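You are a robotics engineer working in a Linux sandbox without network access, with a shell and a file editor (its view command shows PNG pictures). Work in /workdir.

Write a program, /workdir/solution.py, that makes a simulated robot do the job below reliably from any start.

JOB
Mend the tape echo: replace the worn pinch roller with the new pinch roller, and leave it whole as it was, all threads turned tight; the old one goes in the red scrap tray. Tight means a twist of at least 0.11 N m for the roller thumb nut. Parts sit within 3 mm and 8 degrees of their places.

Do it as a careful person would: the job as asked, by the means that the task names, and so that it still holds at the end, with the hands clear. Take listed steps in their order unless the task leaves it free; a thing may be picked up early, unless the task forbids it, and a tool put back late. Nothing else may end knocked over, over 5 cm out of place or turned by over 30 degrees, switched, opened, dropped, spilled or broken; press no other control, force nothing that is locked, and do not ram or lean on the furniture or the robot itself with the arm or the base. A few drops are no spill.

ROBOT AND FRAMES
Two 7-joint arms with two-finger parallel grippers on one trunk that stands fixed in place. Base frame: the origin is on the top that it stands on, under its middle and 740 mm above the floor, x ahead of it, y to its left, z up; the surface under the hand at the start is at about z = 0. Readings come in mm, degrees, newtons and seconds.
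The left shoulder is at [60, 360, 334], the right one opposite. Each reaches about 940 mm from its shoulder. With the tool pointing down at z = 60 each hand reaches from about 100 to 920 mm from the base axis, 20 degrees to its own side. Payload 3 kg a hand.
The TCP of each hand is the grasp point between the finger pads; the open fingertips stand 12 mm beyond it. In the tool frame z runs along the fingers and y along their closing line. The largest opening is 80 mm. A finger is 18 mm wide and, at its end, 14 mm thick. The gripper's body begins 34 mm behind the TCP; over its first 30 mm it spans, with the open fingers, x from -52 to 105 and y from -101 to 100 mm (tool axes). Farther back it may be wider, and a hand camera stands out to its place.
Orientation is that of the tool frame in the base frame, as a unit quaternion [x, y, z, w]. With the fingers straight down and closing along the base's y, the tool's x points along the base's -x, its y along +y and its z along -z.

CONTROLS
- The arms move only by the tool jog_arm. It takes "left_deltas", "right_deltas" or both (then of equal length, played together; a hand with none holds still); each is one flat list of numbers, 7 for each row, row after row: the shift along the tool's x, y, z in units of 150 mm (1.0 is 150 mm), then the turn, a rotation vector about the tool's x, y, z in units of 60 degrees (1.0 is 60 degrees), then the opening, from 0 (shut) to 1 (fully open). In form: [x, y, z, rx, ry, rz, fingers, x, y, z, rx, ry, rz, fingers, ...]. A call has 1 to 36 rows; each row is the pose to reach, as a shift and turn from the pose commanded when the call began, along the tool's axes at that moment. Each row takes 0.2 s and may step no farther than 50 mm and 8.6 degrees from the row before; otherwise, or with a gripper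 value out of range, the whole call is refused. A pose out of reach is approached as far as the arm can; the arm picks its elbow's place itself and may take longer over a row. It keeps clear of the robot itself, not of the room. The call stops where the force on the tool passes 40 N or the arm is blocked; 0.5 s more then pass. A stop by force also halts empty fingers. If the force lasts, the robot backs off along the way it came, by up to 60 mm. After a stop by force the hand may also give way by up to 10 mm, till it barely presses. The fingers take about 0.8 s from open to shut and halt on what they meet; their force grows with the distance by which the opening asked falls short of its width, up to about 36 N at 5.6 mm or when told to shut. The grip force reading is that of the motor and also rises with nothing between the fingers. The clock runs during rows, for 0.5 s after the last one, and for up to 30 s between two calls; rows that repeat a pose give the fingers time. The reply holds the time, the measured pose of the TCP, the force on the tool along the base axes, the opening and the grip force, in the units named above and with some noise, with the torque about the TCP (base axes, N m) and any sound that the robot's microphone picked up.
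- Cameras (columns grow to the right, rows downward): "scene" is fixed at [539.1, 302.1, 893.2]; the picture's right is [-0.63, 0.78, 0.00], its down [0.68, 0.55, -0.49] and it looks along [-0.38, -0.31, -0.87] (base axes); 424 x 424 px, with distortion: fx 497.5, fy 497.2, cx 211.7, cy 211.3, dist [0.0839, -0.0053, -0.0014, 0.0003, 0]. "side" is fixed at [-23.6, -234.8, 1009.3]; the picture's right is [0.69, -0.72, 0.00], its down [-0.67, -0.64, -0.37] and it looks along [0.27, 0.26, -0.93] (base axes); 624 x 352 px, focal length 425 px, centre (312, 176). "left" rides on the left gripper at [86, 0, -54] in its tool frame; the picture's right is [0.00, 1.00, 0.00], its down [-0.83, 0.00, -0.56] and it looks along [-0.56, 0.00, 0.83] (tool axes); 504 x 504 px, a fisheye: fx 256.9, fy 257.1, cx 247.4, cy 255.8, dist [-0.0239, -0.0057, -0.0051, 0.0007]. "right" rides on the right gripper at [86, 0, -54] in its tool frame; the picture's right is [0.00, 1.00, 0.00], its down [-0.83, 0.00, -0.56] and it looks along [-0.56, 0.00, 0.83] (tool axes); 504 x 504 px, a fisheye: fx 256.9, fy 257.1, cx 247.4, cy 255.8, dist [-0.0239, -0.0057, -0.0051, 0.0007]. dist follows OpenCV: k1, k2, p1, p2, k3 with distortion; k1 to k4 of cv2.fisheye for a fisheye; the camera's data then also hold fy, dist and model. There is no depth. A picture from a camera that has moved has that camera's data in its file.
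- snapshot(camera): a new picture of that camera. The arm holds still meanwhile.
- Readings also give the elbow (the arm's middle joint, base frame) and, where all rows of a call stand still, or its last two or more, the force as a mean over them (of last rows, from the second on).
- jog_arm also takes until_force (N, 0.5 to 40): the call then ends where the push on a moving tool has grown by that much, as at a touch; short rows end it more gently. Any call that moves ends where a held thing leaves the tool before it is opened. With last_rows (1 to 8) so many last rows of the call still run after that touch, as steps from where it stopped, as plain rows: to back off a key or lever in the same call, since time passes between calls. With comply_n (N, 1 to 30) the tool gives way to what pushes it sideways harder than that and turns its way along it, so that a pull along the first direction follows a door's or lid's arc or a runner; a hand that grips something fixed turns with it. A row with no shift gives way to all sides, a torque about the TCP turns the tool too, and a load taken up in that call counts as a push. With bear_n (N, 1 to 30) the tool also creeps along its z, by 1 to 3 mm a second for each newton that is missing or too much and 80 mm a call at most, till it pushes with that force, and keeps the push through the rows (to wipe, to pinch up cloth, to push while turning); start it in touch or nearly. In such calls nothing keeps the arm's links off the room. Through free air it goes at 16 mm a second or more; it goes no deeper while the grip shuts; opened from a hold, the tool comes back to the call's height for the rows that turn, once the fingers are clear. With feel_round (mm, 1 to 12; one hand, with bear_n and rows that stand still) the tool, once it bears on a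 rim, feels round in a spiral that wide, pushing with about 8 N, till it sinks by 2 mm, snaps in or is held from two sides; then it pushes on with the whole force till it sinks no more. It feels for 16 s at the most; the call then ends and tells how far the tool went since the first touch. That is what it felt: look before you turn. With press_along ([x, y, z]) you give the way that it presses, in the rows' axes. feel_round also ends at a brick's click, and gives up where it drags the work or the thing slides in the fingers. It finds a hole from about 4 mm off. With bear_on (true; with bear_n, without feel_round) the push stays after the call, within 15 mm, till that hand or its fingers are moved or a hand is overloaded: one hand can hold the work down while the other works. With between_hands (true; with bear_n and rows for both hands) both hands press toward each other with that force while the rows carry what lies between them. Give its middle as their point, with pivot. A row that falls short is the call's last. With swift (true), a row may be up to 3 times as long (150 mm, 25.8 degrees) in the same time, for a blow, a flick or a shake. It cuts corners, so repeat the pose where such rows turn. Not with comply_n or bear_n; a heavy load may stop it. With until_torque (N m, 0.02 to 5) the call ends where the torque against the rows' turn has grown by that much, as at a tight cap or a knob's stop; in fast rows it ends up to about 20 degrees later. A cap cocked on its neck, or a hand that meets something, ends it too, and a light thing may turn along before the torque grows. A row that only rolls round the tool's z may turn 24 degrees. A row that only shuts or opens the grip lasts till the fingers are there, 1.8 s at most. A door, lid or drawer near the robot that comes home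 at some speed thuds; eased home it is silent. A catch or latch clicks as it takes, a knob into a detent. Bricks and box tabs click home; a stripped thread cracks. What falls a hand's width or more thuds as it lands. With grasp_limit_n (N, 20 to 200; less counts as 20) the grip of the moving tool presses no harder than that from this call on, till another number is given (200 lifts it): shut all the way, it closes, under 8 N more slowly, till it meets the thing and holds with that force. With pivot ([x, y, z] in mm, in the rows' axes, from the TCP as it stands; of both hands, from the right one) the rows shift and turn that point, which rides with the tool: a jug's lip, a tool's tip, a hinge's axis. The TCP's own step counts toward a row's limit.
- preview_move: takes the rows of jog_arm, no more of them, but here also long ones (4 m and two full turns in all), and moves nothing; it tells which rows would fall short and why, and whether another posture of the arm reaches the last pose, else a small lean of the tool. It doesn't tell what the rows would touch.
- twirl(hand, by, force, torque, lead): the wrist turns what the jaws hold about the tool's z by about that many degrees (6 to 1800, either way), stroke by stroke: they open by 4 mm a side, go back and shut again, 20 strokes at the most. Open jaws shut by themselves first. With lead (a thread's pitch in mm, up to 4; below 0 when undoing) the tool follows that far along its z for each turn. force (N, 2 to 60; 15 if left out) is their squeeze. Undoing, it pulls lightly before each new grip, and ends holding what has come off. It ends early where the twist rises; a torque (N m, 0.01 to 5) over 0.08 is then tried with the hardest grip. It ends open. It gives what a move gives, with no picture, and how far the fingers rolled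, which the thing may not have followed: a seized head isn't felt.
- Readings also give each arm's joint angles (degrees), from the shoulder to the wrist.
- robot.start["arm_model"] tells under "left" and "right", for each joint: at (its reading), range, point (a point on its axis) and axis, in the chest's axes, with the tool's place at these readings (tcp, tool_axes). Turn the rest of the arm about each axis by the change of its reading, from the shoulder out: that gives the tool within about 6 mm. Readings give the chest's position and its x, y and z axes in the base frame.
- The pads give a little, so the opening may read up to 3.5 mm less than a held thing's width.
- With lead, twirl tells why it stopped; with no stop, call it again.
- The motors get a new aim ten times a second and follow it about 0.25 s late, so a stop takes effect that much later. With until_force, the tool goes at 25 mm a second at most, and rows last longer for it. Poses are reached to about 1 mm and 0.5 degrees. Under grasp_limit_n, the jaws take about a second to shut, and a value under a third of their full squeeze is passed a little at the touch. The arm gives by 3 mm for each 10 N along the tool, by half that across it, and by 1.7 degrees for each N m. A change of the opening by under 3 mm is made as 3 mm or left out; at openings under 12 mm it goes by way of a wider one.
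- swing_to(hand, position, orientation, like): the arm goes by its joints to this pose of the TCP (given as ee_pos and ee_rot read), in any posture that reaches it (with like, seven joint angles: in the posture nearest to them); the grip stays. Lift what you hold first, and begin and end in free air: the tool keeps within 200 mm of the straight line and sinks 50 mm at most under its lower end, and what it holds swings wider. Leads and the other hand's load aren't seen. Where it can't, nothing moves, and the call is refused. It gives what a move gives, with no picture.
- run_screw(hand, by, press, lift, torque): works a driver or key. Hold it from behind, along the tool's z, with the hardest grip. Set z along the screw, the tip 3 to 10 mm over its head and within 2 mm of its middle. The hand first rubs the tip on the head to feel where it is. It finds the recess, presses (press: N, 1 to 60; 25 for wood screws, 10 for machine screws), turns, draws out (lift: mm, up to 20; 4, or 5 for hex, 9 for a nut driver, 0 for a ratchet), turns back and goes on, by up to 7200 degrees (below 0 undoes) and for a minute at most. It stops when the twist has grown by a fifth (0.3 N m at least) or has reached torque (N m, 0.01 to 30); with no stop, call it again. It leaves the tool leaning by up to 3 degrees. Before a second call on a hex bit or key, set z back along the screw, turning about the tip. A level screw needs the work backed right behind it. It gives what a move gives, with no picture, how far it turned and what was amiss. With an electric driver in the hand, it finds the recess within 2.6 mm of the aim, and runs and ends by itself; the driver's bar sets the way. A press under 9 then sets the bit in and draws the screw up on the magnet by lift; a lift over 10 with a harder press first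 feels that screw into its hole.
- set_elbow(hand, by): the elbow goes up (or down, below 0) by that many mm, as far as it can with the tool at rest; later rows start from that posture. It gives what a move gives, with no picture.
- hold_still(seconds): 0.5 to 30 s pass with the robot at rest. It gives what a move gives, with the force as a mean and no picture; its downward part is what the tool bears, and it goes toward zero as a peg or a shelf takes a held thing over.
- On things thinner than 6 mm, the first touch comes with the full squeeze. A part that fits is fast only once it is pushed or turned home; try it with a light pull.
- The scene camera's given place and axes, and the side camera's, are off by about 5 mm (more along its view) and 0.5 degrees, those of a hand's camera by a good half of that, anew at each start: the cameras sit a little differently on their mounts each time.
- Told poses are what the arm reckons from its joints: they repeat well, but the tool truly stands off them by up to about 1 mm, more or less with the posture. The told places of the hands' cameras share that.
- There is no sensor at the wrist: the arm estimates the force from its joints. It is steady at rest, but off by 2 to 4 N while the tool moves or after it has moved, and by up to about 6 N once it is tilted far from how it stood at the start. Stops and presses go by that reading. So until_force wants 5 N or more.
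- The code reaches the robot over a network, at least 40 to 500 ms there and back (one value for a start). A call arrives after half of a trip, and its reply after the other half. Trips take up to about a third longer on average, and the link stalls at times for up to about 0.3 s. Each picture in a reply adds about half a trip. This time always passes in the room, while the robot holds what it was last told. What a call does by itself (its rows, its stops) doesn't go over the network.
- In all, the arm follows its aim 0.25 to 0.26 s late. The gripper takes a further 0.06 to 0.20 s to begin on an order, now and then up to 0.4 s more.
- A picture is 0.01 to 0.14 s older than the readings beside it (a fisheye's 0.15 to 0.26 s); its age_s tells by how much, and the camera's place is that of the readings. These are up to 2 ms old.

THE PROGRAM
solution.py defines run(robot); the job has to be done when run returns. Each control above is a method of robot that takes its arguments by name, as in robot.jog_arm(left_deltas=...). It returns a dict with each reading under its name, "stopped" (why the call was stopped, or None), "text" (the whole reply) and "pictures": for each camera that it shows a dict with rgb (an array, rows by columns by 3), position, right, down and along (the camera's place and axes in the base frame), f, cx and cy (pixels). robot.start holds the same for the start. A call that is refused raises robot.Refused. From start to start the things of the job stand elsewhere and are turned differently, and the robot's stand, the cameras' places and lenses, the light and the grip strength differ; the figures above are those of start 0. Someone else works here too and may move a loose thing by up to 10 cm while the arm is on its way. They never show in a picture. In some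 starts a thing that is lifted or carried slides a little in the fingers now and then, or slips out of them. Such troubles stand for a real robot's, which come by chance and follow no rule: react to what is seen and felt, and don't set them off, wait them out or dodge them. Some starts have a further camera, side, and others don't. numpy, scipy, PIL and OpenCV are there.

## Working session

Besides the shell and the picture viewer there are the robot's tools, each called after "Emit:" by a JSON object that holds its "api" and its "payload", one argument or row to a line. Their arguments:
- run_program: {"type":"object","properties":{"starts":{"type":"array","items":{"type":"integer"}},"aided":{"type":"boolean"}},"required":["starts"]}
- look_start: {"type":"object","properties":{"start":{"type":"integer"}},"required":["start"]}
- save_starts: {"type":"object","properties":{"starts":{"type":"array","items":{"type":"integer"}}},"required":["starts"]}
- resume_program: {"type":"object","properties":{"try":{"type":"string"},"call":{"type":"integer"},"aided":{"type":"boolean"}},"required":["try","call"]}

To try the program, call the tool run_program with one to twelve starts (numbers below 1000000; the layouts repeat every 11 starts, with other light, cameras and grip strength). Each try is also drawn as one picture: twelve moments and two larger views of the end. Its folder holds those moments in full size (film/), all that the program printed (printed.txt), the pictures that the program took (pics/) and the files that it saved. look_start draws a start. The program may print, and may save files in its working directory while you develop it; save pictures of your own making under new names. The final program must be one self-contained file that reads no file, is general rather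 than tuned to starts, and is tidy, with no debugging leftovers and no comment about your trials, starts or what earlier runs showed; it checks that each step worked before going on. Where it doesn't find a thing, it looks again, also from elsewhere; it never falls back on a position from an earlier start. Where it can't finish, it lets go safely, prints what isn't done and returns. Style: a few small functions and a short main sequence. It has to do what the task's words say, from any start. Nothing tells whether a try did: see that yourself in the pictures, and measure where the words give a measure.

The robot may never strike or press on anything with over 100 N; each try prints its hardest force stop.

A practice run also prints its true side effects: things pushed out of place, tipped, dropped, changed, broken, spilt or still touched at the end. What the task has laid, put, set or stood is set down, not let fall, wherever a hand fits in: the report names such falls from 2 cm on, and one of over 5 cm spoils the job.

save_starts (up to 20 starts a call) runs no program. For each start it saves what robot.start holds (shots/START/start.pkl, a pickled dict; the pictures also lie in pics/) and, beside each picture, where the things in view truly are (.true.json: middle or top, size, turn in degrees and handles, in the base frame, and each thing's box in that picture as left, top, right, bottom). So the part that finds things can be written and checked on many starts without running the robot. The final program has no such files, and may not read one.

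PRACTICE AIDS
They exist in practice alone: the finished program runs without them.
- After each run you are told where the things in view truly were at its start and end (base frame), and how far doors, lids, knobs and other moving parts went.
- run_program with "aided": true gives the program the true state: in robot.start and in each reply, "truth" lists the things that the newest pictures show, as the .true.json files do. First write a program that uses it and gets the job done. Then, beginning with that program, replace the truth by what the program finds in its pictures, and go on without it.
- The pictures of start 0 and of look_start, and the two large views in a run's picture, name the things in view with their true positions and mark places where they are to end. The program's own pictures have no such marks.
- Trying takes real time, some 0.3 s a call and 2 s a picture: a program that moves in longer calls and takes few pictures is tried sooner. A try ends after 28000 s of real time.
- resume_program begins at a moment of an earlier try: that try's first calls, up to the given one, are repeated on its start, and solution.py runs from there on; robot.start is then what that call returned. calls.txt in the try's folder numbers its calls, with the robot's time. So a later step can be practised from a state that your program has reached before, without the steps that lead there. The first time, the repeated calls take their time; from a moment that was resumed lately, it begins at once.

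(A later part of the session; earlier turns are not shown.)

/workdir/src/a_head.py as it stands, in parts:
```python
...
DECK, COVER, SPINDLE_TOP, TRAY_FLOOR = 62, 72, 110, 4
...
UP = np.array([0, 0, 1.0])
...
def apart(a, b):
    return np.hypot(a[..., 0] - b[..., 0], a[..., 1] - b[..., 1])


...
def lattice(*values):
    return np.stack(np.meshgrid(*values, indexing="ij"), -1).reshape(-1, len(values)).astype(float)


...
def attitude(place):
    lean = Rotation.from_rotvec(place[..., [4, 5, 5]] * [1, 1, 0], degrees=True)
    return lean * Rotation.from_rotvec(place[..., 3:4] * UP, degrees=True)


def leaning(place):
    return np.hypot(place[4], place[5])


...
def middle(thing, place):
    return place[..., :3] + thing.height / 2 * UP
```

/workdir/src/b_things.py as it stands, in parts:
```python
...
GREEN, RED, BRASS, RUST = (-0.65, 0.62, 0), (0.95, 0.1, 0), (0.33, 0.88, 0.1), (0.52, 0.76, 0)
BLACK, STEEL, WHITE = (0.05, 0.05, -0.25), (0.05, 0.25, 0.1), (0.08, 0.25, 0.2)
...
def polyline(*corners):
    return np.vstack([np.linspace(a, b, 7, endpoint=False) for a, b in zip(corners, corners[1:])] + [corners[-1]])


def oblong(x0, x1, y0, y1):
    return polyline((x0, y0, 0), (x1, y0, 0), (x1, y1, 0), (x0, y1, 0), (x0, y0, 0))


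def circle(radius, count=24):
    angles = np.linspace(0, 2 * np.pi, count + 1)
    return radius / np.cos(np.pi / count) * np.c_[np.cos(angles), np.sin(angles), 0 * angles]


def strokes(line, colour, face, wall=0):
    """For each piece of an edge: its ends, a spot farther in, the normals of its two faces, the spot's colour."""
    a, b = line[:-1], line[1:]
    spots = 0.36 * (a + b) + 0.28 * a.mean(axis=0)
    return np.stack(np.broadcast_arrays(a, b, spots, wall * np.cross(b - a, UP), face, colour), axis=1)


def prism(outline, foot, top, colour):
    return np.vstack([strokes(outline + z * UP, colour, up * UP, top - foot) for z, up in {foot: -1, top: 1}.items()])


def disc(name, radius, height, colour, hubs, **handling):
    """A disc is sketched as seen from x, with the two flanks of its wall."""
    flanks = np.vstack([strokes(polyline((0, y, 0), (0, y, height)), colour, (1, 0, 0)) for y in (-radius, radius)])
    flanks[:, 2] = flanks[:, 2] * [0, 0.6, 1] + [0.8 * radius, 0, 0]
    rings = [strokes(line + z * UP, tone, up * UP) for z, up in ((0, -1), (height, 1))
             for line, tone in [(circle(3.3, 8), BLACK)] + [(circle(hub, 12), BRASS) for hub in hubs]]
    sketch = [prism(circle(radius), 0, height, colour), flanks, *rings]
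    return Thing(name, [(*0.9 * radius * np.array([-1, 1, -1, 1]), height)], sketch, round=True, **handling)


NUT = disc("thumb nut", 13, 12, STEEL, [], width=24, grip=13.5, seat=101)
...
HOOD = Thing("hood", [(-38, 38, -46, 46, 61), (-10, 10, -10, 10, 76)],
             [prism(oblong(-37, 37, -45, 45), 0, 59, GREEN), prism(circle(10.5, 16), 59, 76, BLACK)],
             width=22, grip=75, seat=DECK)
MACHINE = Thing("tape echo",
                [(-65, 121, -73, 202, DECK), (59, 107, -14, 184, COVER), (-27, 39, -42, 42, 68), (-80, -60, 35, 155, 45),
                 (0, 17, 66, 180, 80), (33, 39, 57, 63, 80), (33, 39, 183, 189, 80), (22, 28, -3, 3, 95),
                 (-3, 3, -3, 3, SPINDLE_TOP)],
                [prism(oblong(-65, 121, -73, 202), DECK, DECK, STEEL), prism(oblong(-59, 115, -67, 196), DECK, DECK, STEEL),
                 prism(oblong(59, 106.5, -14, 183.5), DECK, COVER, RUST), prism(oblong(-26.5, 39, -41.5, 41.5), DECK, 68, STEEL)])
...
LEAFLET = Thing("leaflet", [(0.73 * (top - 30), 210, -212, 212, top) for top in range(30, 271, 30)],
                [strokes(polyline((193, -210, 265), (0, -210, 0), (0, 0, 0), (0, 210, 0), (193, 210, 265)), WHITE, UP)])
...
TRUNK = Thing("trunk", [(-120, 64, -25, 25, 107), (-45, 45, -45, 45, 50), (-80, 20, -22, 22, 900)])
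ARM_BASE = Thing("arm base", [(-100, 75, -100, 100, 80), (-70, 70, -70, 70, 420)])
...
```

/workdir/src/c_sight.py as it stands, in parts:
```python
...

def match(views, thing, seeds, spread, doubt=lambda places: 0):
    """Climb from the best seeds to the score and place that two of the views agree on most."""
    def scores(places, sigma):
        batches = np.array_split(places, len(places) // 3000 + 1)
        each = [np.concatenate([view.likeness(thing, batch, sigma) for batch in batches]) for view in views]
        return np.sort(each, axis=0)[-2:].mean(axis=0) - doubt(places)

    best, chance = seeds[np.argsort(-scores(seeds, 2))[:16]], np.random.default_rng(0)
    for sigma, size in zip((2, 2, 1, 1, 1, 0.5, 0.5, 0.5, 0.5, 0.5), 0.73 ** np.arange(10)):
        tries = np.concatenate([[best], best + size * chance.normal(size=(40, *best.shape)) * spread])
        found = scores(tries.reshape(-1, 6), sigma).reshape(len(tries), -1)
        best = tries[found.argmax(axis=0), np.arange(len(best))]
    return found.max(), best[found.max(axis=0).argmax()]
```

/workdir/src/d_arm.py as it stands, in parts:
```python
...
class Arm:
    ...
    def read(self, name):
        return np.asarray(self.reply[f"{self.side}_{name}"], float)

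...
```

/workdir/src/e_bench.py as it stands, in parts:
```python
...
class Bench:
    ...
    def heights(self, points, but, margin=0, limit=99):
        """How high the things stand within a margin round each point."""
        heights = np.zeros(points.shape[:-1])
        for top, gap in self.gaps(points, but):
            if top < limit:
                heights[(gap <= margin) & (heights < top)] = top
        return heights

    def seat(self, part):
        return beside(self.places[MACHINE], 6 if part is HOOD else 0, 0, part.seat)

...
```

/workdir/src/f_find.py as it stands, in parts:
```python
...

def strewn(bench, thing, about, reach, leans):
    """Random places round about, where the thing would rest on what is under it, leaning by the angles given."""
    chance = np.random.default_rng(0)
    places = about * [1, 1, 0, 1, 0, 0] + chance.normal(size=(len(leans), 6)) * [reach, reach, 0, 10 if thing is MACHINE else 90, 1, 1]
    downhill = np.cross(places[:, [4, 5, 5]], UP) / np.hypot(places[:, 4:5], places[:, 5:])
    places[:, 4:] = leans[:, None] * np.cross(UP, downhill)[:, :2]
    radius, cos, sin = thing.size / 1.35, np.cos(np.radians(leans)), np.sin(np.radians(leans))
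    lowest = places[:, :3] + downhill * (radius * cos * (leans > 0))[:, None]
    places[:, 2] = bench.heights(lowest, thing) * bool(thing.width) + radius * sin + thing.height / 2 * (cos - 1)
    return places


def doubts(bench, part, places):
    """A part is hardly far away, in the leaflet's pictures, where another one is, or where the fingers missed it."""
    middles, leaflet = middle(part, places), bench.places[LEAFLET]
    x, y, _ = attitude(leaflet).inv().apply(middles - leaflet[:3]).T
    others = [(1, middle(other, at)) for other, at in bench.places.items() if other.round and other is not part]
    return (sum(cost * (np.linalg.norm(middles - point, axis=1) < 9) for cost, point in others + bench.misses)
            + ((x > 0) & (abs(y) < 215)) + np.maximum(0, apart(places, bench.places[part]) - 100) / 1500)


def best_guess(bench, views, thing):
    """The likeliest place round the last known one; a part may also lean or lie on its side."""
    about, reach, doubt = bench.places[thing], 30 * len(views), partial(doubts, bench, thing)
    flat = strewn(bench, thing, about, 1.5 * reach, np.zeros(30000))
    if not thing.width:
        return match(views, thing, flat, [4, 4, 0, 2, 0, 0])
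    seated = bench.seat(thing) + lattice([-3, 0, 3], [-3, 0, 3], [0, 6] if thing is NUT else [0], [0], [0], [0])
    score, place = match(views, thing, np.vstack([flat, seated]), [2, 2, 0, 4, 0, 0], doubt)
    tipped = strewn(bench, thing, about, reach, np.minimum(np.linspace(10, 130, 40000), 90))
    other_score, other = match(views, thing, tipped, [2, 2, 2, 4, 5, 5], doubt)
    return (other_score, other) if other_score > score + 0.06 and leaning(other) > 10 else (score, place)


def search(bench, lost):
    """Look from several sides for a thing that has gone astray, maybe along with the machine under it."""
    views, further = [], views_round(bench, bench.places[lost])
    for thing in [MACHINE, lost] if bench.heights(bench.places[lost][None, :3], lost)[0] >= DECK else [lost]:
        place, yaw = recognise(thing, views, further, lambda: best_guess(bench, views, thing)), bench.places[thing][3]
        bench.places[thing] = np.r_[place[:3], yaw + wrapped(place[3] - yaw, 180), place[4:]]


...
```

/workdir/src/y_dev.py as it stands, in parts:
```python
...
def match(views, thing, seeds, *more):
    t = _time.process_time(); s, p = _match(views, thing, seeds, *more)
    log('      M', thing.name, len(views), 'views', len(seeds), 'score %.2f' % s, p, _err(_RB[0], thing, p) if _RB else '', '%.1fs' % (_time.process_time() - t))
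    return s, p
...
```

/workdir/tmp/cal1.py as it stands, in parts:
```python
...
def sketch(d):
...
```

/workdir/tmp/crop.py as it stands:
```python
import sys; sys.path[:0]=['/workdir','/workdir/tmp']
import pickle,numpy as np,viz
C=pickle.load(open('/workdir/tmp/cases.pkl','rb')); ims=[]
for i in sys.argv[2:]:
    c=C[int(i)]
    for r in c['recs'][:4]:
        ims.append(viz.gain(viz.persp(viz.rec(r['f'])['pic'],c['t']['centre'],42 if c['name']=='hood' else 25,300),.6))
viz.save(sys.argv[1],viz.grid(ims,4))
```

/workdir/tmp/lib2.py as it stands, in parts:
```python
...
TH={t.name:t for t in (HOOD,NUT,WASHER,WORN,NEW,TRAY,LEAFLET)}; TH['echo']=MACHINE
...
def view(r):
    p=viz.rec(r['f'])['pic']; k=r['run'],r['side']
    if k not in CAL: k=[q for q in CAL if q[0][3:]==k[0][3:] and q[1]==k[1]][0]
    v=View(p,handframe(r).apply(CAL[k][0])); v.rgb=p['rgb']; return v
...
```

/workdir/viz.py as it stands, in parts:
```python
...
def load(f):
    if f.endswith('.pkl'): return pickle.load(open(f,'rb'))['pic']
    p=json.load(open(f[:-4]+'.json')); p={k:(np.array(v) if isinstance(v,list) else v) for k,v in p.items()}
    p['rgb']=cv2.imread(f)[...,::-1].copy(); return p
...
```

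View /workdir/tmp/a.png

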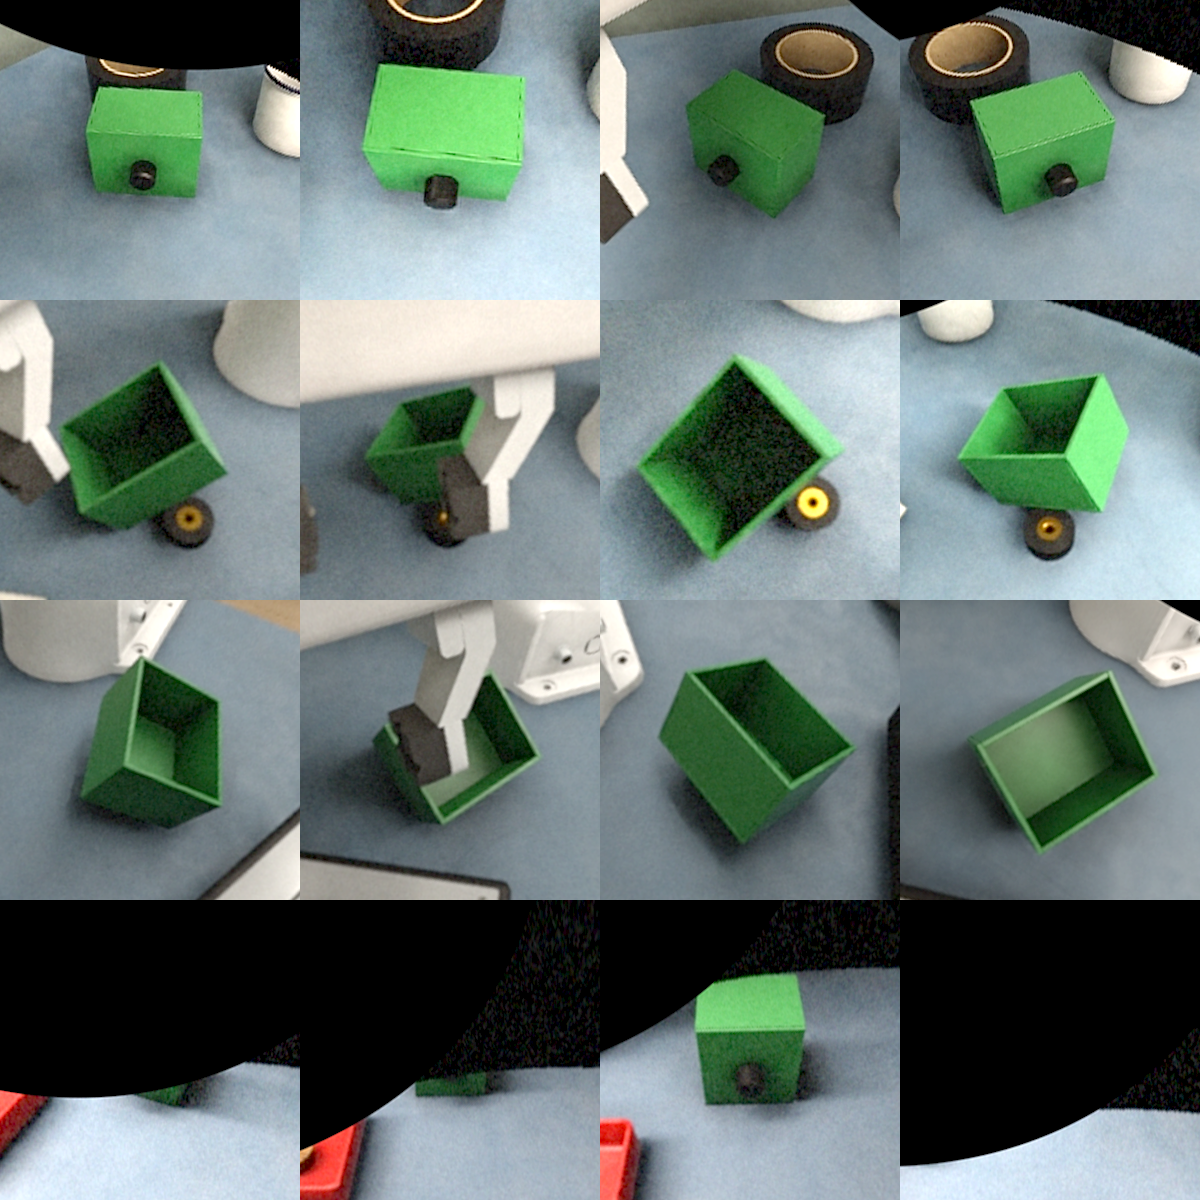

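```bash
cd /workdir; cp -r src src_016; cat > tmp/e6.py <<'E'
import sys; sys.path[:0]=['/workdir','/workdir/tmp']
from lib2 import *
for _f in ('e_bench','f_find'): exec(open(f'/workdir/src/{_f}.py').read())
TH['tape echo']=MACHINE
C=pickle.load(open('/workdir/tmp/cases.pkl','rb'))
def pick():
    out=[];seen={}
    for i,c in enumerate(C):
        if len(c['recs'])<2: continue
        k=(c['run'],c['name'],tuple(np.round(np.array(c['t']['centre'])/(45 if c['name']=='hood' else 8))),c['t']['tilt']//5)
        if k not in seen: seen[k]=1; out.append(i)
    return out
def mkbench(c):
    b=Bench.__new__(Bench); b.places={TH[k]:v.copy() for k,v in c['places'].items()}; b.misses=[]
    b.fixtures=[(TRUNK,np.zeros(6))]+[(ARM_BASE,np.r_[60,s*360,0,0,0,0.]) for s in(1,-1)]
    return b
def judge(c,p):
    th,t=TH[c['name']],c['t']; tilt=min(t['tilt'],180-t['tilt']) if th.round else t['tilt']
    l=np.degrees(np.arccos(attitude(p).apply(UP)[2])); l=min(l,180-l) if th.round else l
    e=middle(th,p)-t['centre']
    return (np.abs(e).max()<5 and abs(l-tilt)<13),e,l
def one(i):
    c=C[i]; th=TH[c['name']]; b=mkbench(c); V=[view(r) for r in c['recs']]; t0=time.process_time(); s=''
    for n in NS:
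        if n>len(V): continue
        sc,p=best_guess(b,V[:n],th); ok,e,l=judge(c,p)
        s+=' | %d: %s %.2f l%3.0f e%3.0f'%(n,'ok' if ok else 'XX',sc,l,np.abs(e).max())
    return '%3d %s %-6s t%3d z%3.0f d%3.0f'%(i,c['run'][-2:],c['name'][:6],c['t']['tilt'],c['t']['centre'][2],apart(b.places[th],np.array(c['t']['centre'])))+s+' %.0fs'%(time.process_time()-t0)
if __name__=='__main__':
    NS=[int(x) for x in sys.argv[1].split(',')]
    ids=[int(x) for x in sys.argv[3:]] or [i for i in pick() if (C[i]['name']=='hood')==(sys.argv[2]=='hood') or sys.argv[2]=='all']
    from multiprocessing import Pool
    cv2.setNumThreads(1)
    with Pool(2) as P:
        for l in P.imap(one,ids): print(l,flush=True)
E
export OMP_NUM_THREADS=1 OPENBLAS_NUM_THREADS=1; timeout 570 python tmp/e6.py 2,4 all > tmp/e6_base.txt; cat tmp/e6_base.txt
```

```text
  0 46 hood   t  0 z 38 d  6 | 2: XX 1.10 lnan e  1 3s
  1 47 new ro t  0 z 80 d 37 | 2: ok 0.80 l  0 e  1 3s
  2 49 hood   t  0 z 38 d 82 | 2: ok 1.06 l  0 e  3 3s
  3 50 thumb  t  0 z107 d  1 | 2: ok 0.92 l  0 e  0 3s
  4 52 hood   t  0 z102 d  1 | 2: ok 0.93 l  0 e  2 3s
  5 54 new ro t  0 z  8 d 63 | 2: ok 0.90 l  0 e  2 4s
  6 59 hood   t  0 z 38 d 85 | 2: ok 0.99 l  0 e  2 3s
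  7 60 thumb  t159 z 72 d 31 | 2: ok 0.90 l 19 e  1 3s
  8 67 hood   t  0 z102 d  0 | 2: ok 0.70 l  0 e  3 3s
 10 69 hood   t  0 z 38 d 69 | 2: XX 1.11 lnan e  1 3s
 11 70 hood   t  0 z102 d  1 | 2: ok 0.98 l  0 e  2 | 4: ok 1.00 l  0 e  2 10s
 13 70 hood   t 90 z 38 d173 | 2: XX 0.62 l 53 e 22 | 4: XX 0.81 l 33 e314 9s
 15 70 hood   t  0 z 38 d 42 | 2: ok 1.09 l  0 e  1 | 4: ok 1.10 l  0 e  1 9s
 16 70 thumb  t157 z 72 d 32 | 2: XX 0.77 l 22 e 42 | 4: ok 0.90 l 21 e  1 9s
 18 71 hood   t  0 z102 d  1 | 2: ok 0.98 l  0 e  2 | 4: ok 1.03 l  0 e  2 10s
 19 71 hood   t 90 z110 d 73 | 2: XX 0.61 l 72 e 54 | 4: XX 0.74 l 78 e101 10s
 22 72 hood   t153 z 39 d118 | 2: XX 0.62 l 76 e204 | 4: XX 0.78 l 90 e155 10s
 27 72 hood   t146 z 38 d 32 | 2: XX 0.72 l 97 e 11 | 4: XX 0.73 l 88 e 19 9s
 28 72 hood   t 90 z 38 d 54 | 2: XX 0.79 l 91 e 22 | 4: XX 0.70 l 91 e  9 9s
 37 73 hood   t  8 z107 d 57 | 2: XX 0.77 l  0 e  7 | 4: XX 0.83 l  0 e  7 9s
 42 73 worn r t  0 z 84 d 19 | 2: ok 0.79 l  0 e  1 | 4: ok 0.84 l  0 e  1 11s
 44 73 new ro t  0 z  8 d 59 | 2: ok 1.01 l  0 e  1 | 4: ok 1.01 l  0 e  1 11s
 45 73 new ro t  0 z 80 d 36 | 2: XX 0.73 lnan e  0 | 4: ok 0.77 l  0 e  1 11s
 46 73 new ro t 41 z 80 d 72 | 2: ok 0.77 l 36 e  1 | 4: XX 0.72 l 18 e  6 11s
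 47 74 hood   t146 z 38 d 93 | 2: XX 0.61 l 85 e 21 | 4: XX 0.72 l 97 e 81 9s
 49 74 hood   t146 z 38 d  7 | 2: XX 0.69 l 88 e 18 | 4: XX 0.81 l 91 e135 9s
 52 74 hood   t146 z 38 d 10 | 2: XX 0.83 l 90 e 16 | 4: XX 0.74 l 76 e 49 9s
 56 74 hood   t146 z 38 d  3 | 2: XX 0.69 l 95 e 15 | 4: XX 0.80 l 84 e157 9s
 58 75 washer t  0 z 96 d 18 | 2: XX 1.05 lnan e  1 | 4: XX 1.09 lnan e  1 9s
 59 75 washer t180 z 76 d 23 | 2: ok 1.18 l  0 e  1 | 4: ok 1.18 l  0 e  1 9s
 60 75 washer t180 z 76 d  9 | 2: ok 1.16 l  0 e  1 | 4: ok 1.16 l  0 e  1 9s
 61 75 worn r t  0 z 80 d 39 | 2: ok 0.92 l  0 e  1 | 4: ok 0.92 l  0 e  1 10s
 63 75 hood   t  0 z 38 d 15 | 2: ok 1.10 l  0 e  1 | 4: ok 1.10 l  0 e  1 9s
 64 75 hood   t 90 z 46 d317 | 2: XX 0.79 l 39 e477 | 4: XX 0.70 l 37 e487 9s
 66 75 hood   t  0 z 38 d 75 | 2: XX 0.94 lnan e  1 | 4: XX 1.08 lnan e  1 9s
 67 76 hood   t  0 z102 d 17 | 2: ok 1.04 l  0 e  2 | 4: ok 1.04 l  0 e  2 9s
 69 76 hood   t  4 z103 d 76 | 2: ok 0.78 l  0 e  3 | 4: ok 0.97 l  0 e  3 9s
 70 76 hood   t146 z 38 d194 | 2: XX 0.80 l 82 e270 | 4: XX 0.79 l 73 e313 8s
 71 76 hood   t146 z 38 d 30 | 2: XX 0.67 l 92 e 22 | 4: XX 0.70 l 44 e178 9s
 72 76 hood   t146 z 38 d 32 | 2: XX 0.61 l 27 e 14 | 4: XX 0.72 l 49 e179 9s
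 77 76 hood   t146 z 38 d  2 | 2: XX 0.69 l 89 e 18 | 4: XX 0.70 l 92 e 26 9s
 78 76 hood   t154 z 39 d 32 | 2: XX 0.77 l 80 e 24 | 4: XX 0.73 l 91 e 25 9s
 80 76 hood   t149 z 39 d 20 | 2: XX 0.71 l 84 e 32 | 4: XX 0.66 l 53 e137 9s
 84 77 hood   t  0 z100 d  1 | 2: XX 0.85 lnan e  1 | 4: ok 1.02 l  0 e  1 9s
 86 77 hood   t 11 z107 d 40 | 2: ok 0.72 l 11 e  2 | 4: XX 0.77 l  0 e  7 9s
 89 77 worn r t  0 z  8 d 55 | 2: ok 1.00 l  0 e  1 | 4: ok 1.03 l  0 e  1 11s
 90 77 new ro t  0 z  8 d 33 | 2: XX 0.89 lnan e  1 | 4: ok 0.93 l  0 e  1 10s
 91 77 thumb  t158 z 72 d 43 | 2: XX 0.83 l 29 e 42 | 4: XX 0.93 l 32 e 42 9s
 92 78 hood   t  0 z102 d 55 | 2: ok 0.70 l  0 e  2 | 4: ok 0.74 l  0 e  2 9s
 93 78 worn r t  0 z 84 d  1 | 2: ok 0.78 l  0 e  2 | 4: ok 0.85 l  0 e  2 11s
 94 78 worn r t  0 z 70 d 62 | 2: ok 0.94 l  0 e  1 | 4: ok 0.94 l  0 e  1 11s
 96 79 hood   t  0 z100 d  1 | 2: XX 0.71 l 94 e 32 | 4: XX 0.71 l 41 e195 9s
102 79 new ro t  0 z  8 d  2 | 2: ok 0.85 l  0 e  1 | 4: ok 0.96 l  0 e  1 11s
103 80 hood   t  0 z102 d 54 | 2: ok 0.99 l  0 e  2 | 4: ok 0.99 l  0 e  2 9s
104 80 hood   t  8 z112 d 66 | 2: ok 0.81 l 10 e  3 | 4: XX 0.64 l  0 e 12 9s
105 80 hood   t 26 z113 d 31 | 2: XX 0.71 l 94 e 11 3s
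106 80 washer t 20 z 71 d  1 | 2: ok 1.17 l 19 e  1 | 4: ok 1.17 l 20 e  1 9s
109 80 hood   t  0 z 38 d 39 | 2: ok 1.05 l  0 e  0 | 4: ok 1.06 l  0 e  1 9s
110 80 thumb  t180 z 74 d 26 | 2: ok 1.00 l  0 e  0 | 4: ok 1.01 l  0 e  0 9s
112 80 thumb  t 57 z 75 d 31 | 2: XX 0.79 l 36 e 52 | 4: XX 0.74 l  0 e 52 9s
113 80 washer t 10 z 74 d 49 | 2: ok 1.08 l 14 e  0 | 4: ok 1.16 l 14 e  1 9s
114 80 washer t 20 z 71 d  2 | 2: ok 1.15 l 21 e  1 | 4: ok 1.14 l 22 e  1 9s
116 81 hood   t  0 z102 d 36 | 2: ok 0.68 l  0 e  3 | 4: ok 0.80 l  0 e  3 9s
117 81 hood   t153 z 39 d191 | 2: XX 0.62 l 89 e168 | 4: XX 0.59 l 88 e 40 10s
129 81 hood   t153 z 39 d 32 | 2: XX 0.73 l 90 e 18 | 4: XX 0.89 l 83 e 18 10s/workdir/tmp/e6.py:19: RuntimeWarning: invalid value encountered in arccos
  l=np.degrees(np.arccos(attitude(p).apply(UP)[2])); l=min(l,180-l) if th.round else l
/workdir/tmp/e6.py:19: RuntimeWarning: invalid value encountered in arccos
  l=np.degrees(np.arccos(attitude(p).apply(UP)[2])); l=min(l,180-l) if th.round else l
```

```bash
cd /workdir; sed -i 's/l=np.degrees(np.arccos(attitude(p).apply(UP)\[2\]))/l=np.degrees(np.arccos(np.clip(attitude(p).apply(UP)[2],-1,1)))/' tmp/e6.py
python - <<'E'
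import re
p='/workdir/src/b_things.py'; s=open(p).read()
s=s.replace('''def disc(name''','''def cuboid(x, y, top, colour):
    corners = np.array([(x, y, 0), (-x, y, 0), (-x, -y, 0), (x, -y, 0)])
    walls = [strokes(polyline(a, b, b + top * UP, a + top * UP, a), colour, a + b) for a, b in zip(corners, np.roll(corners, 1, 0))]
    return np.vstack([*walls, *(strokes(oblong(-x, x, -y, y) + z * UP, colour, up * UP) for z, up in ((0, -1), (top, 1)))])


def disc(name''')
s=s.replace("[prism(oblong(-37, 37, -45, 45), 0, 59, GREEN), prism(circle(10.5, 16), 59, 76, BLACK)]","[cuboid(37, 45, 59, GREEN), prism(circle(10.5, 16), 59, 76, BLACK)]")
open(p,'w').write(s)
p='/workdir/src/f_find.py'; s=open(p).read()
a=s.index('def strewn'); b=s.index('def doubts')
s=s[:a]+'''def dropped(bench, thing, places):
    """The heights at which the places would come to rest on what is under them."""
    points = (thing.sketch[::4, 0] - thing.height / 2 * UP) @ attitude(places).as_matrix().transpose(0, 2, 1)
    return (bench.heights(places[:, None, :3] + points, thing, limit=SPINDLE_TOP) - points[..., 2]).max(axis=1) - thing.height / 2


def strewn(bench, thing, reach, leans):
    """Random places round the last known one, where the thing would rest leaning by the angles given."""
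    chance = np.random.default_rng(0)
    places = bench.places[thing] * [1, 1, 0, 1, 0, 0] + chance.normal(size=(len(leans), 6)) * [reach, reach, 0, 10 if thing is MACHINE else 90, 0, 0]
    axes = np.radians(places[:, 3] + 90 * chance.integers(4, size=len(leans)))
    places[:, 4:] = leans[:, None] * np.c_[np.cos(axes), np.sin(axes)]
    places[:, 2] = dropped(bench, thing, places) * bool(thing.width)
    return places


'''+s[b:]
a=s.index('def best_guess'); b=s.index('def search')
s=s[:a]+'''def best_guess(bench, views, thing):
    """The likeliest place round the last known one; a part may also lean or lie on its side."""
    reach, doubt = 30 * len(views), partial(doubts, bench, thing)
    flat = strewn(bench, thing, 1.5 * reach, np.zeros(30000))
    if not thing.width:
        return match(views, thing, flat, [4, 4, 0, 2, 0, 0])
    seated = bench.seat(thing) + lattice([-3, 0, 3], [-3, 0, 3], [0, 6] if thing is NUT else [0], [0], [0], [0])
    score, place = match(views, thing, np.vstack([flat, seated]), [2, 2, 0, 4, 0, 0], doubt)
    tipped = strewn(bench, thing, reach, np.resize([12, 24, 40, 60, 90] if thing.round else [12, 24, 90, 90, 150], 50000))
    other_score, other = match(views, thing, tipped, [2, 2, 2, 4, 5, 5], doubt)
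    return (other_score, other) if other_score > score + 0.06 and leaning(other) > 10 else (score, place)


'''+s[b:]
open(p,'w').write(s)
E
export OMP_NUM_THREADS=1 OPENBLAS_NUM_THREADS=1; timeout 570 python tmp/e6.py 2,4 hood
```

```text
  0 46 hood   t  0 z 38 d  6 | 2: ok 1.09 l  0 e  1 11s
  2 49 hood   t  0 z 38 d 82 | 2: XX 1.10 l 87 e 17 10s
  4 52 hood   t  0 z102 d  1 | 2: ok 0.89 l  0 e  2 12s
  6 59 hood   t  0 z 38 d 85 | 2: ok 0.97 l  0 e  2 11s
  8 67 hood   t  0 z102 d  0 | 2: XX 0.72 l 99 e  9 12s
 10 69 hood   t  0 z 38 d 69 | 2: ok 1.10 l  0 e  1 12s
 11 70 hood   t  0 z102 d  1 | 2: ok 0.98 l  0 e  2 | 4: ok 0.98 l  0 e  2 32s
 13 70 hood   t 90 z 38 d173 | 2: XX 0.61 l101 e 11 | 4: ok 0.92 l 91 e  1 33s
 15 70 hood   t  0 z 38 d 42 | 2: ok 1.07 l  0 e  1 | 4: ok 1.07 l  0 e  1 31s
 18 71 hood   t  0 z102 d  1 | 2: ok 0.94 l  0 e  2 | 4: ok 1.04 l  0 e  2 32s
 19 71 hood   t 90 z110 d 73 | 2: XX 0.73 l 90 e 18 | 4: ok 1.00 l 91 e  2 30s
 22 72 hood   t153 z 39 d118 | 2: XX 0.66 l 29 e 14 | 4: XX 0.67 l 24 e  7 31s
 27 72 hood   t146 z 38 d 32 | 2: XX 0.61 l 93 e 22 | 4: XX 0.79 l 94 e 27 29s
 28 72 hood   t 90 z 38 d 54 | 2: ok 0.96 l 90 e  1 | 4: XX 0.95 l 89 e 18 28s
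 37 73 hood   t  8 z107 d 57 | 2: ok 0.77 l  0 e  3 | 4: ok 0.78 l  0 e  3 31s
 47 74 hood   t146 z 38 d 93 | 2: ok 0.66 l147 e  1 | 4: ok 0.77 l147 e  2 32s
 49 74 hood   t146 z 38 d  7 | 2: XX 0.71 l 88 e 22 | 4: ok 0.81 l146 e  2 31s
 52 74 hood   t146 z 38 d 10 | 2: ok 0.89 l144 e  3 | 4: XX 0.79 l 78 e  5 32s
 56 74 hood   t146 z 38 d  3 | 2: XX 0.80 l 77 e  3 | 4: XX 0.82 l 77 e  6 30s
 63 75 hood   t  0 z 38 d 15 | 2: ok 1.08 l  0 e  1 | 4: ok 1.08 l  0 e  1 31s
 64 75 hood   t 90 z 46 d317 | 2: XX 0.36 l 74 e305 | 4: XX 0.41 l 84 e396 31s
 66 75 hood   t  0 z 38 d 75 | 2: ok 0.92 l  0 e  1 | 4: ok 1.05 l  0 e  1 30s
 67 76 hood   t  0 z102 d 17 | 2: ok 1.00 l  0 e  2 | 4: ok 1.06 l  0 e  2 28s
 69 76 hood   t  4 z103 d 76 | 2: ok 0.75 l  0 e  3 | 4: ok 0.97 l  0 e  3 27s
 70 76 hood   t146 z 38 d194 | 2: XX 0.51 l 82 e278 | 4: XX 0.54 l 36 e 14 27s
 71 76 hood   t146 z 38 d 30 | 2: XX 0.92 l 36 e 13 | 4: ok 0.84 l144 e  4 27s
 72 76 hood   t146 z 38 d 32 | 2: ok 0.92 l144 e  1 | 4: XX 0.82 l 82 e 29 28s
 77 76 hood   t146 z 38 d  2 | 2: ok 0.85 l145 e  1 | 4: ok 0.91 l144 e  3 26s
 78 76 hood   t154 z 39 d 32 | 2: ok 0.82 l152 e  2 | 4: XX 0.93 l 79 e  9 27s
 80 76 hood   t149 z 39 d 20 | 2: XX 0.68 l 74 e  9 | 4: XX 0.80 l 72 e 26 27s
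 84 77 hood   t  0 z100 d  1 | 2: ok 0.82 l  0 e  0 | 4: ok 0.99 l  0 e  1 28s
 86 77 hood   t 11 z107 d 40 | 2: ok 0.89 l 11 e  1 | 4: ok 1.01 l 10 e  3 28s
 92 78 hood   t  0 z102 d 55 | 2: ok 0.70 l  0 e  2 | 4: ok 0.77 l  0 e  2 27s
 96 79 hood   t  0 z100 d  1 | 2: XX 0.73 l 98 e 15 | 4: XX 0.70 l 98 e 15 27s
103 80 hood   t  0 z102 d 54 | 2: ok 0.95 l  0 e  2 | 4: ok 0.95 l  0 e  2 28s
104 80 hood   t  8 z112 d 66 | 2: ok 0.74 l  0 e  3 | 4: XX 0.72 l  0 e  6 27s
105 80 hood   t 26 z113 d 31 | 2: ok 0.96 l 26 e  1 11s
109 80 hood   t  0 z 38 d 39 | 2: ok 1.02 l  0 e  0 | 4: ok 1.05 l  0 e  1 27s
116 81 hood   t  0 z102 d 36 | 2: ok 0.67 l  0 e  4 | 4: ok 0.75 l  0 e  3 27s
117 81 hood   t153 z 39 d191 | 2: XX 0.37 l 95 e216 | 4: XX 0.70 l 95 e 15 27s
129 81 hood   t153 z 39 d 32 | 2: ok 0.84 l151 e  1 | 4: XX 0.90 l 29 e 13 26s
```

```bash
cd /workdir; diff -rq src src_016; diff src_016/f_find.py src/f_find.py | head -50; ps aux | grep e6.py | head -3
```

```text
Files src/b_things.py and src_016/b_things.py differ
Files src/f_find.py and src_016/f_find.py differ
37,38c37,44
< def strewn(bench, thing, about, reach, leans):
<     """Random places round about, where the thing would rest on what is under it, leaning by the angles given."""
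---
> def dropped(bench, thing, places):
>     """The heights at which the places would come to rest on what is under them."""
>     points = (thing.sketch[::4, 0] - thing.height / 2 * UP) @ attitude(places).as_matrix().transpose(0, 2, 1)
>     return (bench.heights(places[:, None, :3] + points, thing, limit=SPINDLE_TOP) - points[..., 2]).max(axis=1) - thing.height / 2
> 
> 
> def strewn(bench, thing, reach, leans):
>     """Random places round the last known one, where the thing would rest leaning by the angles given."""
40,45c46,49
<     places = about * [1, 1, 0, 1, 0, 0] + chance.normal(size=(len(leans), 6)) * [reach, reach, 0, 10 if thing is MACHINE else 90, 1, 1]
<     downhill = np.cross(places[:, [4, 5, 5]], UP) / np.hypot(places[:, 4:5], places[:, 5:])
<     places[:, 4:] = leans[:, None] * np.cross(UP, downhill)[:, :2]
<     radius, cos, sin = thing.size / 1.35, np.cos(np.radians(leans)), np.sin(np.radians(leans))
<     lowest = places[:, :3] + downhill * (radius * cos * (leans > 0))[:, None]
<     places[:, 2] = bench.heights(lowest, thing) * bool(thing.width) + radius * sin + thing.height / 2 * (cos - 1)
---
>     places = bench.places[thing] * [1, 1, 0, 1, 0, 0] + chance.normal(size=(len(leans), 6)) * [reach, reach, 0, 10 if thing is MACHINE else 90, 0, 0]
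>     axes = np.radians(places[:, 3] + 90 * chance.integers(4, size=len(leans)))
>     places[:, 4:] = leans[:, None] * np.c_[np.cos(axes), np.sin(axes)]
>     places[:, 2] = dropped(bench, thing, places) * bool(thing.width)
60,61c64,65
<     about, reach, doubt = bench.places[thing], 30 * len(views), partial(doubts, bench, thing)
<     flat = strewn(bench, thing, about, 1.5 * reach, np.zeros(30000))
---
>     reach, doubt = 30 * len(views), partial(doubts, bench, thing)
>     flat = strewn(bench, thing, 1.5 * reach, np.zeros(30000))
66c70
<     tipped = strewn(bench, thing, about, reach, np.minimum(np.linspace(10, 130, 40000), 90))
---
>     tipped = strewn(bench, thing, reach, np.resize([12, 24, 40, 60, 90] if thing.round else [12, 24, 90, 90, 150], 50000))
agent     7074  0.0  0.0   4320  2648 ?        S    22:13   0:00 grep e6.py
```

```bash
cd /workdir; python tmp/crop.py tmp/a.png 2 8 96 92
```

```text
(no output)
```

View /workdir/tmp/a.png

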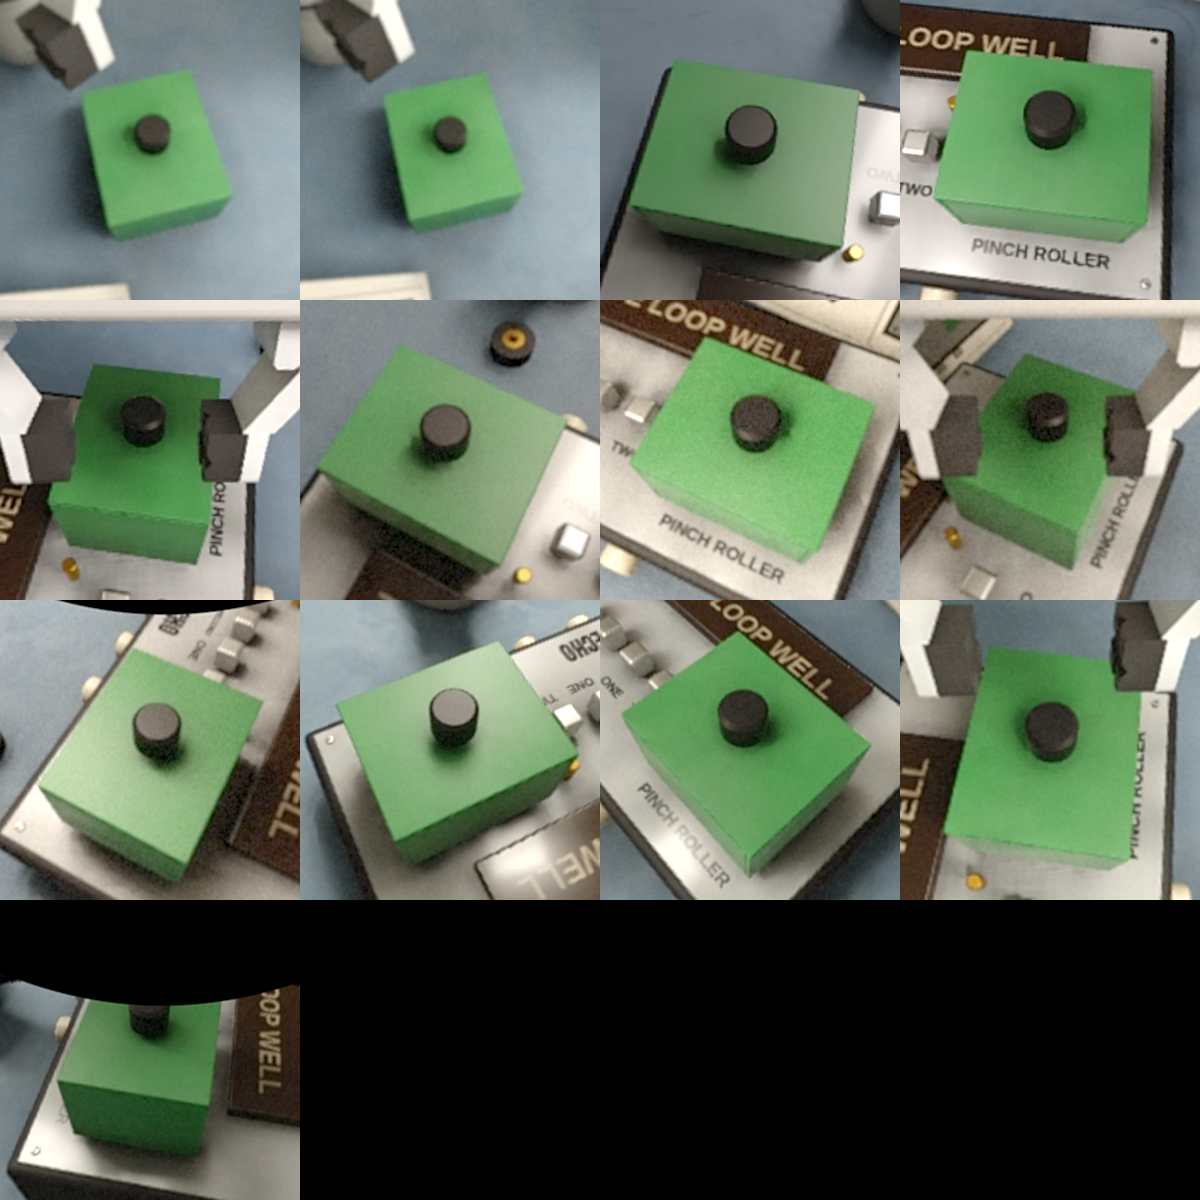

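```bash
cd /workdir; python - <<'E'
p='/workdir/src/f_find.py'; s=open(p).read()
a=s.index('def strewn'); b=s.index('def search')
s=s[:a]+'''def strewn(bench, thing, about, reach, leans, count):
    """Random places round about, where the thing would rest leaning by one of the angles."""
    chance = np.random.default_rng(0)
    places = about * [1, 1, 0, 1, 0, 0] + chance.normal(size=(count, 6)) * [reach, reach, 0, 10 if thing is MACHINE else 90, 0, 0]
    axes = np.radians(places[:, 3] + 90 * chance.integers(4, size=count))
    places[:, 4:] = chance.choice(leans, (count, 1)) * np.c_[np.cos(axes), np.sin(axes)]
    places[:, 2] = dropped(bench, thing, places) * bool(thing.width)
    return places


def doubts(bench, part, places):
    """A part is hardly far away, in the leaflet's pictures, where another one is, or where the fingers missed it."""
    middles, leaflet = middle(part, places), bench.places[LEAFLET]
    x, y, _ = attitude(leaflet).inv().apply(middles - leaflet[:3]).T
    others = [(1, middle(other, at)) for other, at in bench.places.items() if other.round and part.round and other is not part]
    return (sum(cost * (np.linalg.norm(middles - point, axis=1) < 9) for cost, point in others + bench.misses)
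            + ((x > 0) & (abs(y) < 215)) + np.maximum(0, apart(places, bench.places[part]) - 100) / 1500
            + np.maximum(0, abs(places[:, 2] - dropped(bench, part, places)) - 3) / 40)


def best_guess(bench, views, thing):
    """The likeliest place round the last known one, and then the likeliest way for a part to lie there."""
    about, reach, doubt = bench.places[thing], 40 * len(views), partial(doubts, bench, thing)
    if not thing.width:
        return match(views, thing, strewn(bench, thing, about, reach, [0], 30000), [4, 4, 0, 2, 0, 0])
    leans = [0, 15, 30, 60, 90] if thing.round else [0, 15, 90, 150]
    _, near = match(views, thing, strewn(bench, thing, about, reach, leans, 50000), [2, 2, 2, 4, 5, 5], doubt)
    guesses = [match(views, thing, strewn(bench, thing, near, 8, [lean], 3000), [2, 2, 0, 4, 0, 0] if not lean else [2, 2, 2, 4, 5, 5], doubt) for lean in leans]
    return max(guesses, key=lambda guess: guess[0] - 0.06 * (leaning(guess[1]) > 0))


'''+s[b:]
open(p,'w').write(s)
E
export OMP_NUM_THREADS=1 OPENBLAS_NUM_THREADS=1; timeout 575 python tmp/e6.py 4 hood 11 13 19 22 27 28 37 47 49 52 56 64 70 71 72 77 78 80 84 86 92 96 104 116 117 129
```

```text
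 11 70 hood   t  0 z102 d  1 | 4: ok 1.02 l  0 e  2 18s
 13 70 hood   t 90 z 38 d173 | 4: ok 0.99 l 91 e  1 18s
 19 71 hood   t 90 z110 d 73 | 4: ok 1.02 l 91 e  2 19s
 22 72 hood   t153 z 39 d118 | 4: XX 0.83 l 29 e 14 18s
 27 72 hood   t146 z 38 d 32 | 4: ok 0.81 l144 e  1 18s
 28 72 hood   t 90 z 38 d 54 | 4: XX 0.99 l 90 e 17 18s
 37 73 hood   t  8 z107 d 57 | 4: ok 1.08 l  9 e  1 18s
 47 74 hood   t146 z 38 d 93 | 4: ok 0.75 l146 e  2 18s
 49 74 hood   t146 z 38 d  7 | 4: ok 0.81 l147 e  2 18s
 52 74 hood   t146 z 38 d 10 | 4: ok 0.91 l144 e  1 18s
 56 74 hood   t146 z 38 d  3 | 4: XX 0.84 l 34 e 14 18s
 64 75 hood   t 90 z 46 d317 | 4: XX 0.38 l 86 e366 18s
 70 76 hood   t146 z 38 d194 | 4: XX 0.71 l 34 e 13 19s
 71 76 hood   t146 z 38 d 30 | 4: XX 0.93 l 80 e  6 18s
 72 76 hood   t146 z 38 d 32 | 4: ok 0.93 l144 e  2 19s
 77 76 hood   t146 z 38 d  2 | 4: XX 0.80 l 88 e 26 19s
 78 76 hood   t154 z 39 d 32 | 4: XX 0.99 l 79 e  5 19s
 80 76 hood   t149 z 39 d 20 | 4: XX 0.78 l147 e  6 18s
 84 77 hood   t  0 z100 d  1 | 4: ok 1.06 l  0 e  1 18s
 86 77 hood   t 11 z107 d 40 | 4: ok 1.08 l 11 e  2 18s
 92 78 hood   t  0 z102 d 55 | 4: ok 1.00 l  0 e  2 19s
 96 79 hood   t  0 z100 d  1 | 4: ok 1.01 l  0 e  2 19s
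104 80 hood   t  8 z112 d 66 | 4: ok 1.03 l  7 e  0 20s
116 81 hood   t  0 z102 d 36 | 4: ok 1.04 l  0 e  2 20s
117 81 hood   t153 z 39 d191 | 4: XX 0.69 l 95 e 16 20s
129 81 hood   t153 z 39 d 32 | 4: ok 0.88 l151 e  1 20s
```

```bash
cd /workdir; python - <<'E'
p='/workdir/src/b_things.py'; s=open(p).read()
s=s.replace("[cuboid(37, 45, 59, GREEN), prism(circle(10.5, 16), 59, 76, BLACK)]","[cuboid(37, 45, 59, GREEN), strokes(circle(10.5, 40) + 75 * UP, BLACK, UP)]")
open(p,'w').write(s)
p='/workdir/src/c_sight.py'; s=open(p).read()
s=s.replace("doubt=lambda places: 0):","doubt=lambda places: 0, agreeing=2):").replace("[-2:].mean","[-agreeing:].mean")
open(p,'w').write(s)
p='/workdir/src/f_find.py'; s=open(p).read()
s=s.replace("    _, near = match(","    score, near = match(").replace("[2, 2, 2, 4, 5, 5], doubt) for lean","[2, 2, 2, 4, 5, 5], doubt, len(views)) for lean")
s=s.replace("    return max(guesses, key=lambda guess: guess[0] - 0.06 * (leaning(guess[1]) > 0))","    if DEBUG: print(np.array([[g[0], leaning(g[1])] for g in guesses]).ravel())\n    return score, max(guesses, key=lambda guess: guess[0] - 0.04 * (leaning(guess[1]) > 0))[1]")
open(p,'w').write(s)
E
sed -i 's/^TH\[.tape echo.\]=MACHINE/TH["tape echo"]=MACHINE; DEBUG=int(os.environ.get("D",0))/' tmp/e6.py
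export OMP_NUM_THREADS=1 OPENBLAS_NUM_THREADS=1; timeout 575 python tmp/e6.py 4 hood 11 13 19 22 27 28 37 47 49 52 56 64 70 71 72 77 78 80 84 86 92 96 104 116 117 129
```

```text
 11 70 hood   t  0 z102 d  1 | 4: ok 0.70 l  0 e  2 21s
 13 70 hood   t 90 z 38 d173 | 4: XX 1.09 l 89 e 15 21s
 19 71 hood   t 90 z110 d 73 | 4: ok 0.66 l 91 e  1 21s
 22 72 hood   t153 z 39 d118 | 4: ok 1.01 l151 e  1 20s
 27 72 hood   t146 z 38 d 32 | 4: ok 0.80 l144 e  1 20s
 28 72 hood   t 90 z 38 d 54 | 4: ok 1.14 l 90 e  1 20s
 37 73 hood   t  8 z107 d 57 | 4: ok 1.05 l  9 e  2 21s
 47 74 hood   t146 z 38 d 93 | 4: ok 0.77 l146 e  2 21s
 49 74 hood   t146 z 38 d  7 | 4: ok 1.02 l143 e  2 23s
 52 74 hood   t146 z 38 d 10 | 4: ok 1.03 l144 e  1 22s
 56 74 hood   t146 z 38 d  3 | 4: ok 0.99 l144 e  1 21s
 64 75 hood   t 90 z 46 d317 | 4: XX 0.38 l  0 e366 21s
 70 76 hood   t146 z 38 d194 | 4: ok 0.62 l145 e  1 20s
 71 76 hood   t146 z 38 d 30 | 4: ok 0.92 l144 e  2 20s
 72 76 hood   t146 z 38 d 32 | 4: ok 0.91 l144 e  1 21s
 77 76 hood   t146 z 38 d  2 | 4: ok 1.10 l144 e  2 21s
 78 76 hood   t154 z 39 d 32 | 4: ok 0.91 l152 e  3 21s
 80 76 hood   t149 z 39 d 20 | 4: ok 0.70 l149 e  1 21s
 84 77 hood   t  0 z100 d  1 | 4: ok 0.67 l  0 e  1 21s
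 86 77 hood   t 11 z107 d 40 | 4: ok 0.95 l 11 e  2 21s
 92 78 hood   t  0 z102 d 55 | 4: ok 0.99 l  0 e  2 21s
 96 79 hood   t  0 z100 d  1 | 4: ok 0.77 l  0 e  1 20s
104 80 hood   t  8 z112 d 66 | 4: ok 0.61 l  8 e  0 22s
116 81 hood   t  0 z102 d 36 | 4: ok 0.99 l  0 e  2 22s
117 81 hood   t153 z 39 d191 | 4: ok 0.65 l154 e  1 21s
129 81 hood   t153 z 39 d 32 | 4: ok 1.10 l151 e  2 21s
```

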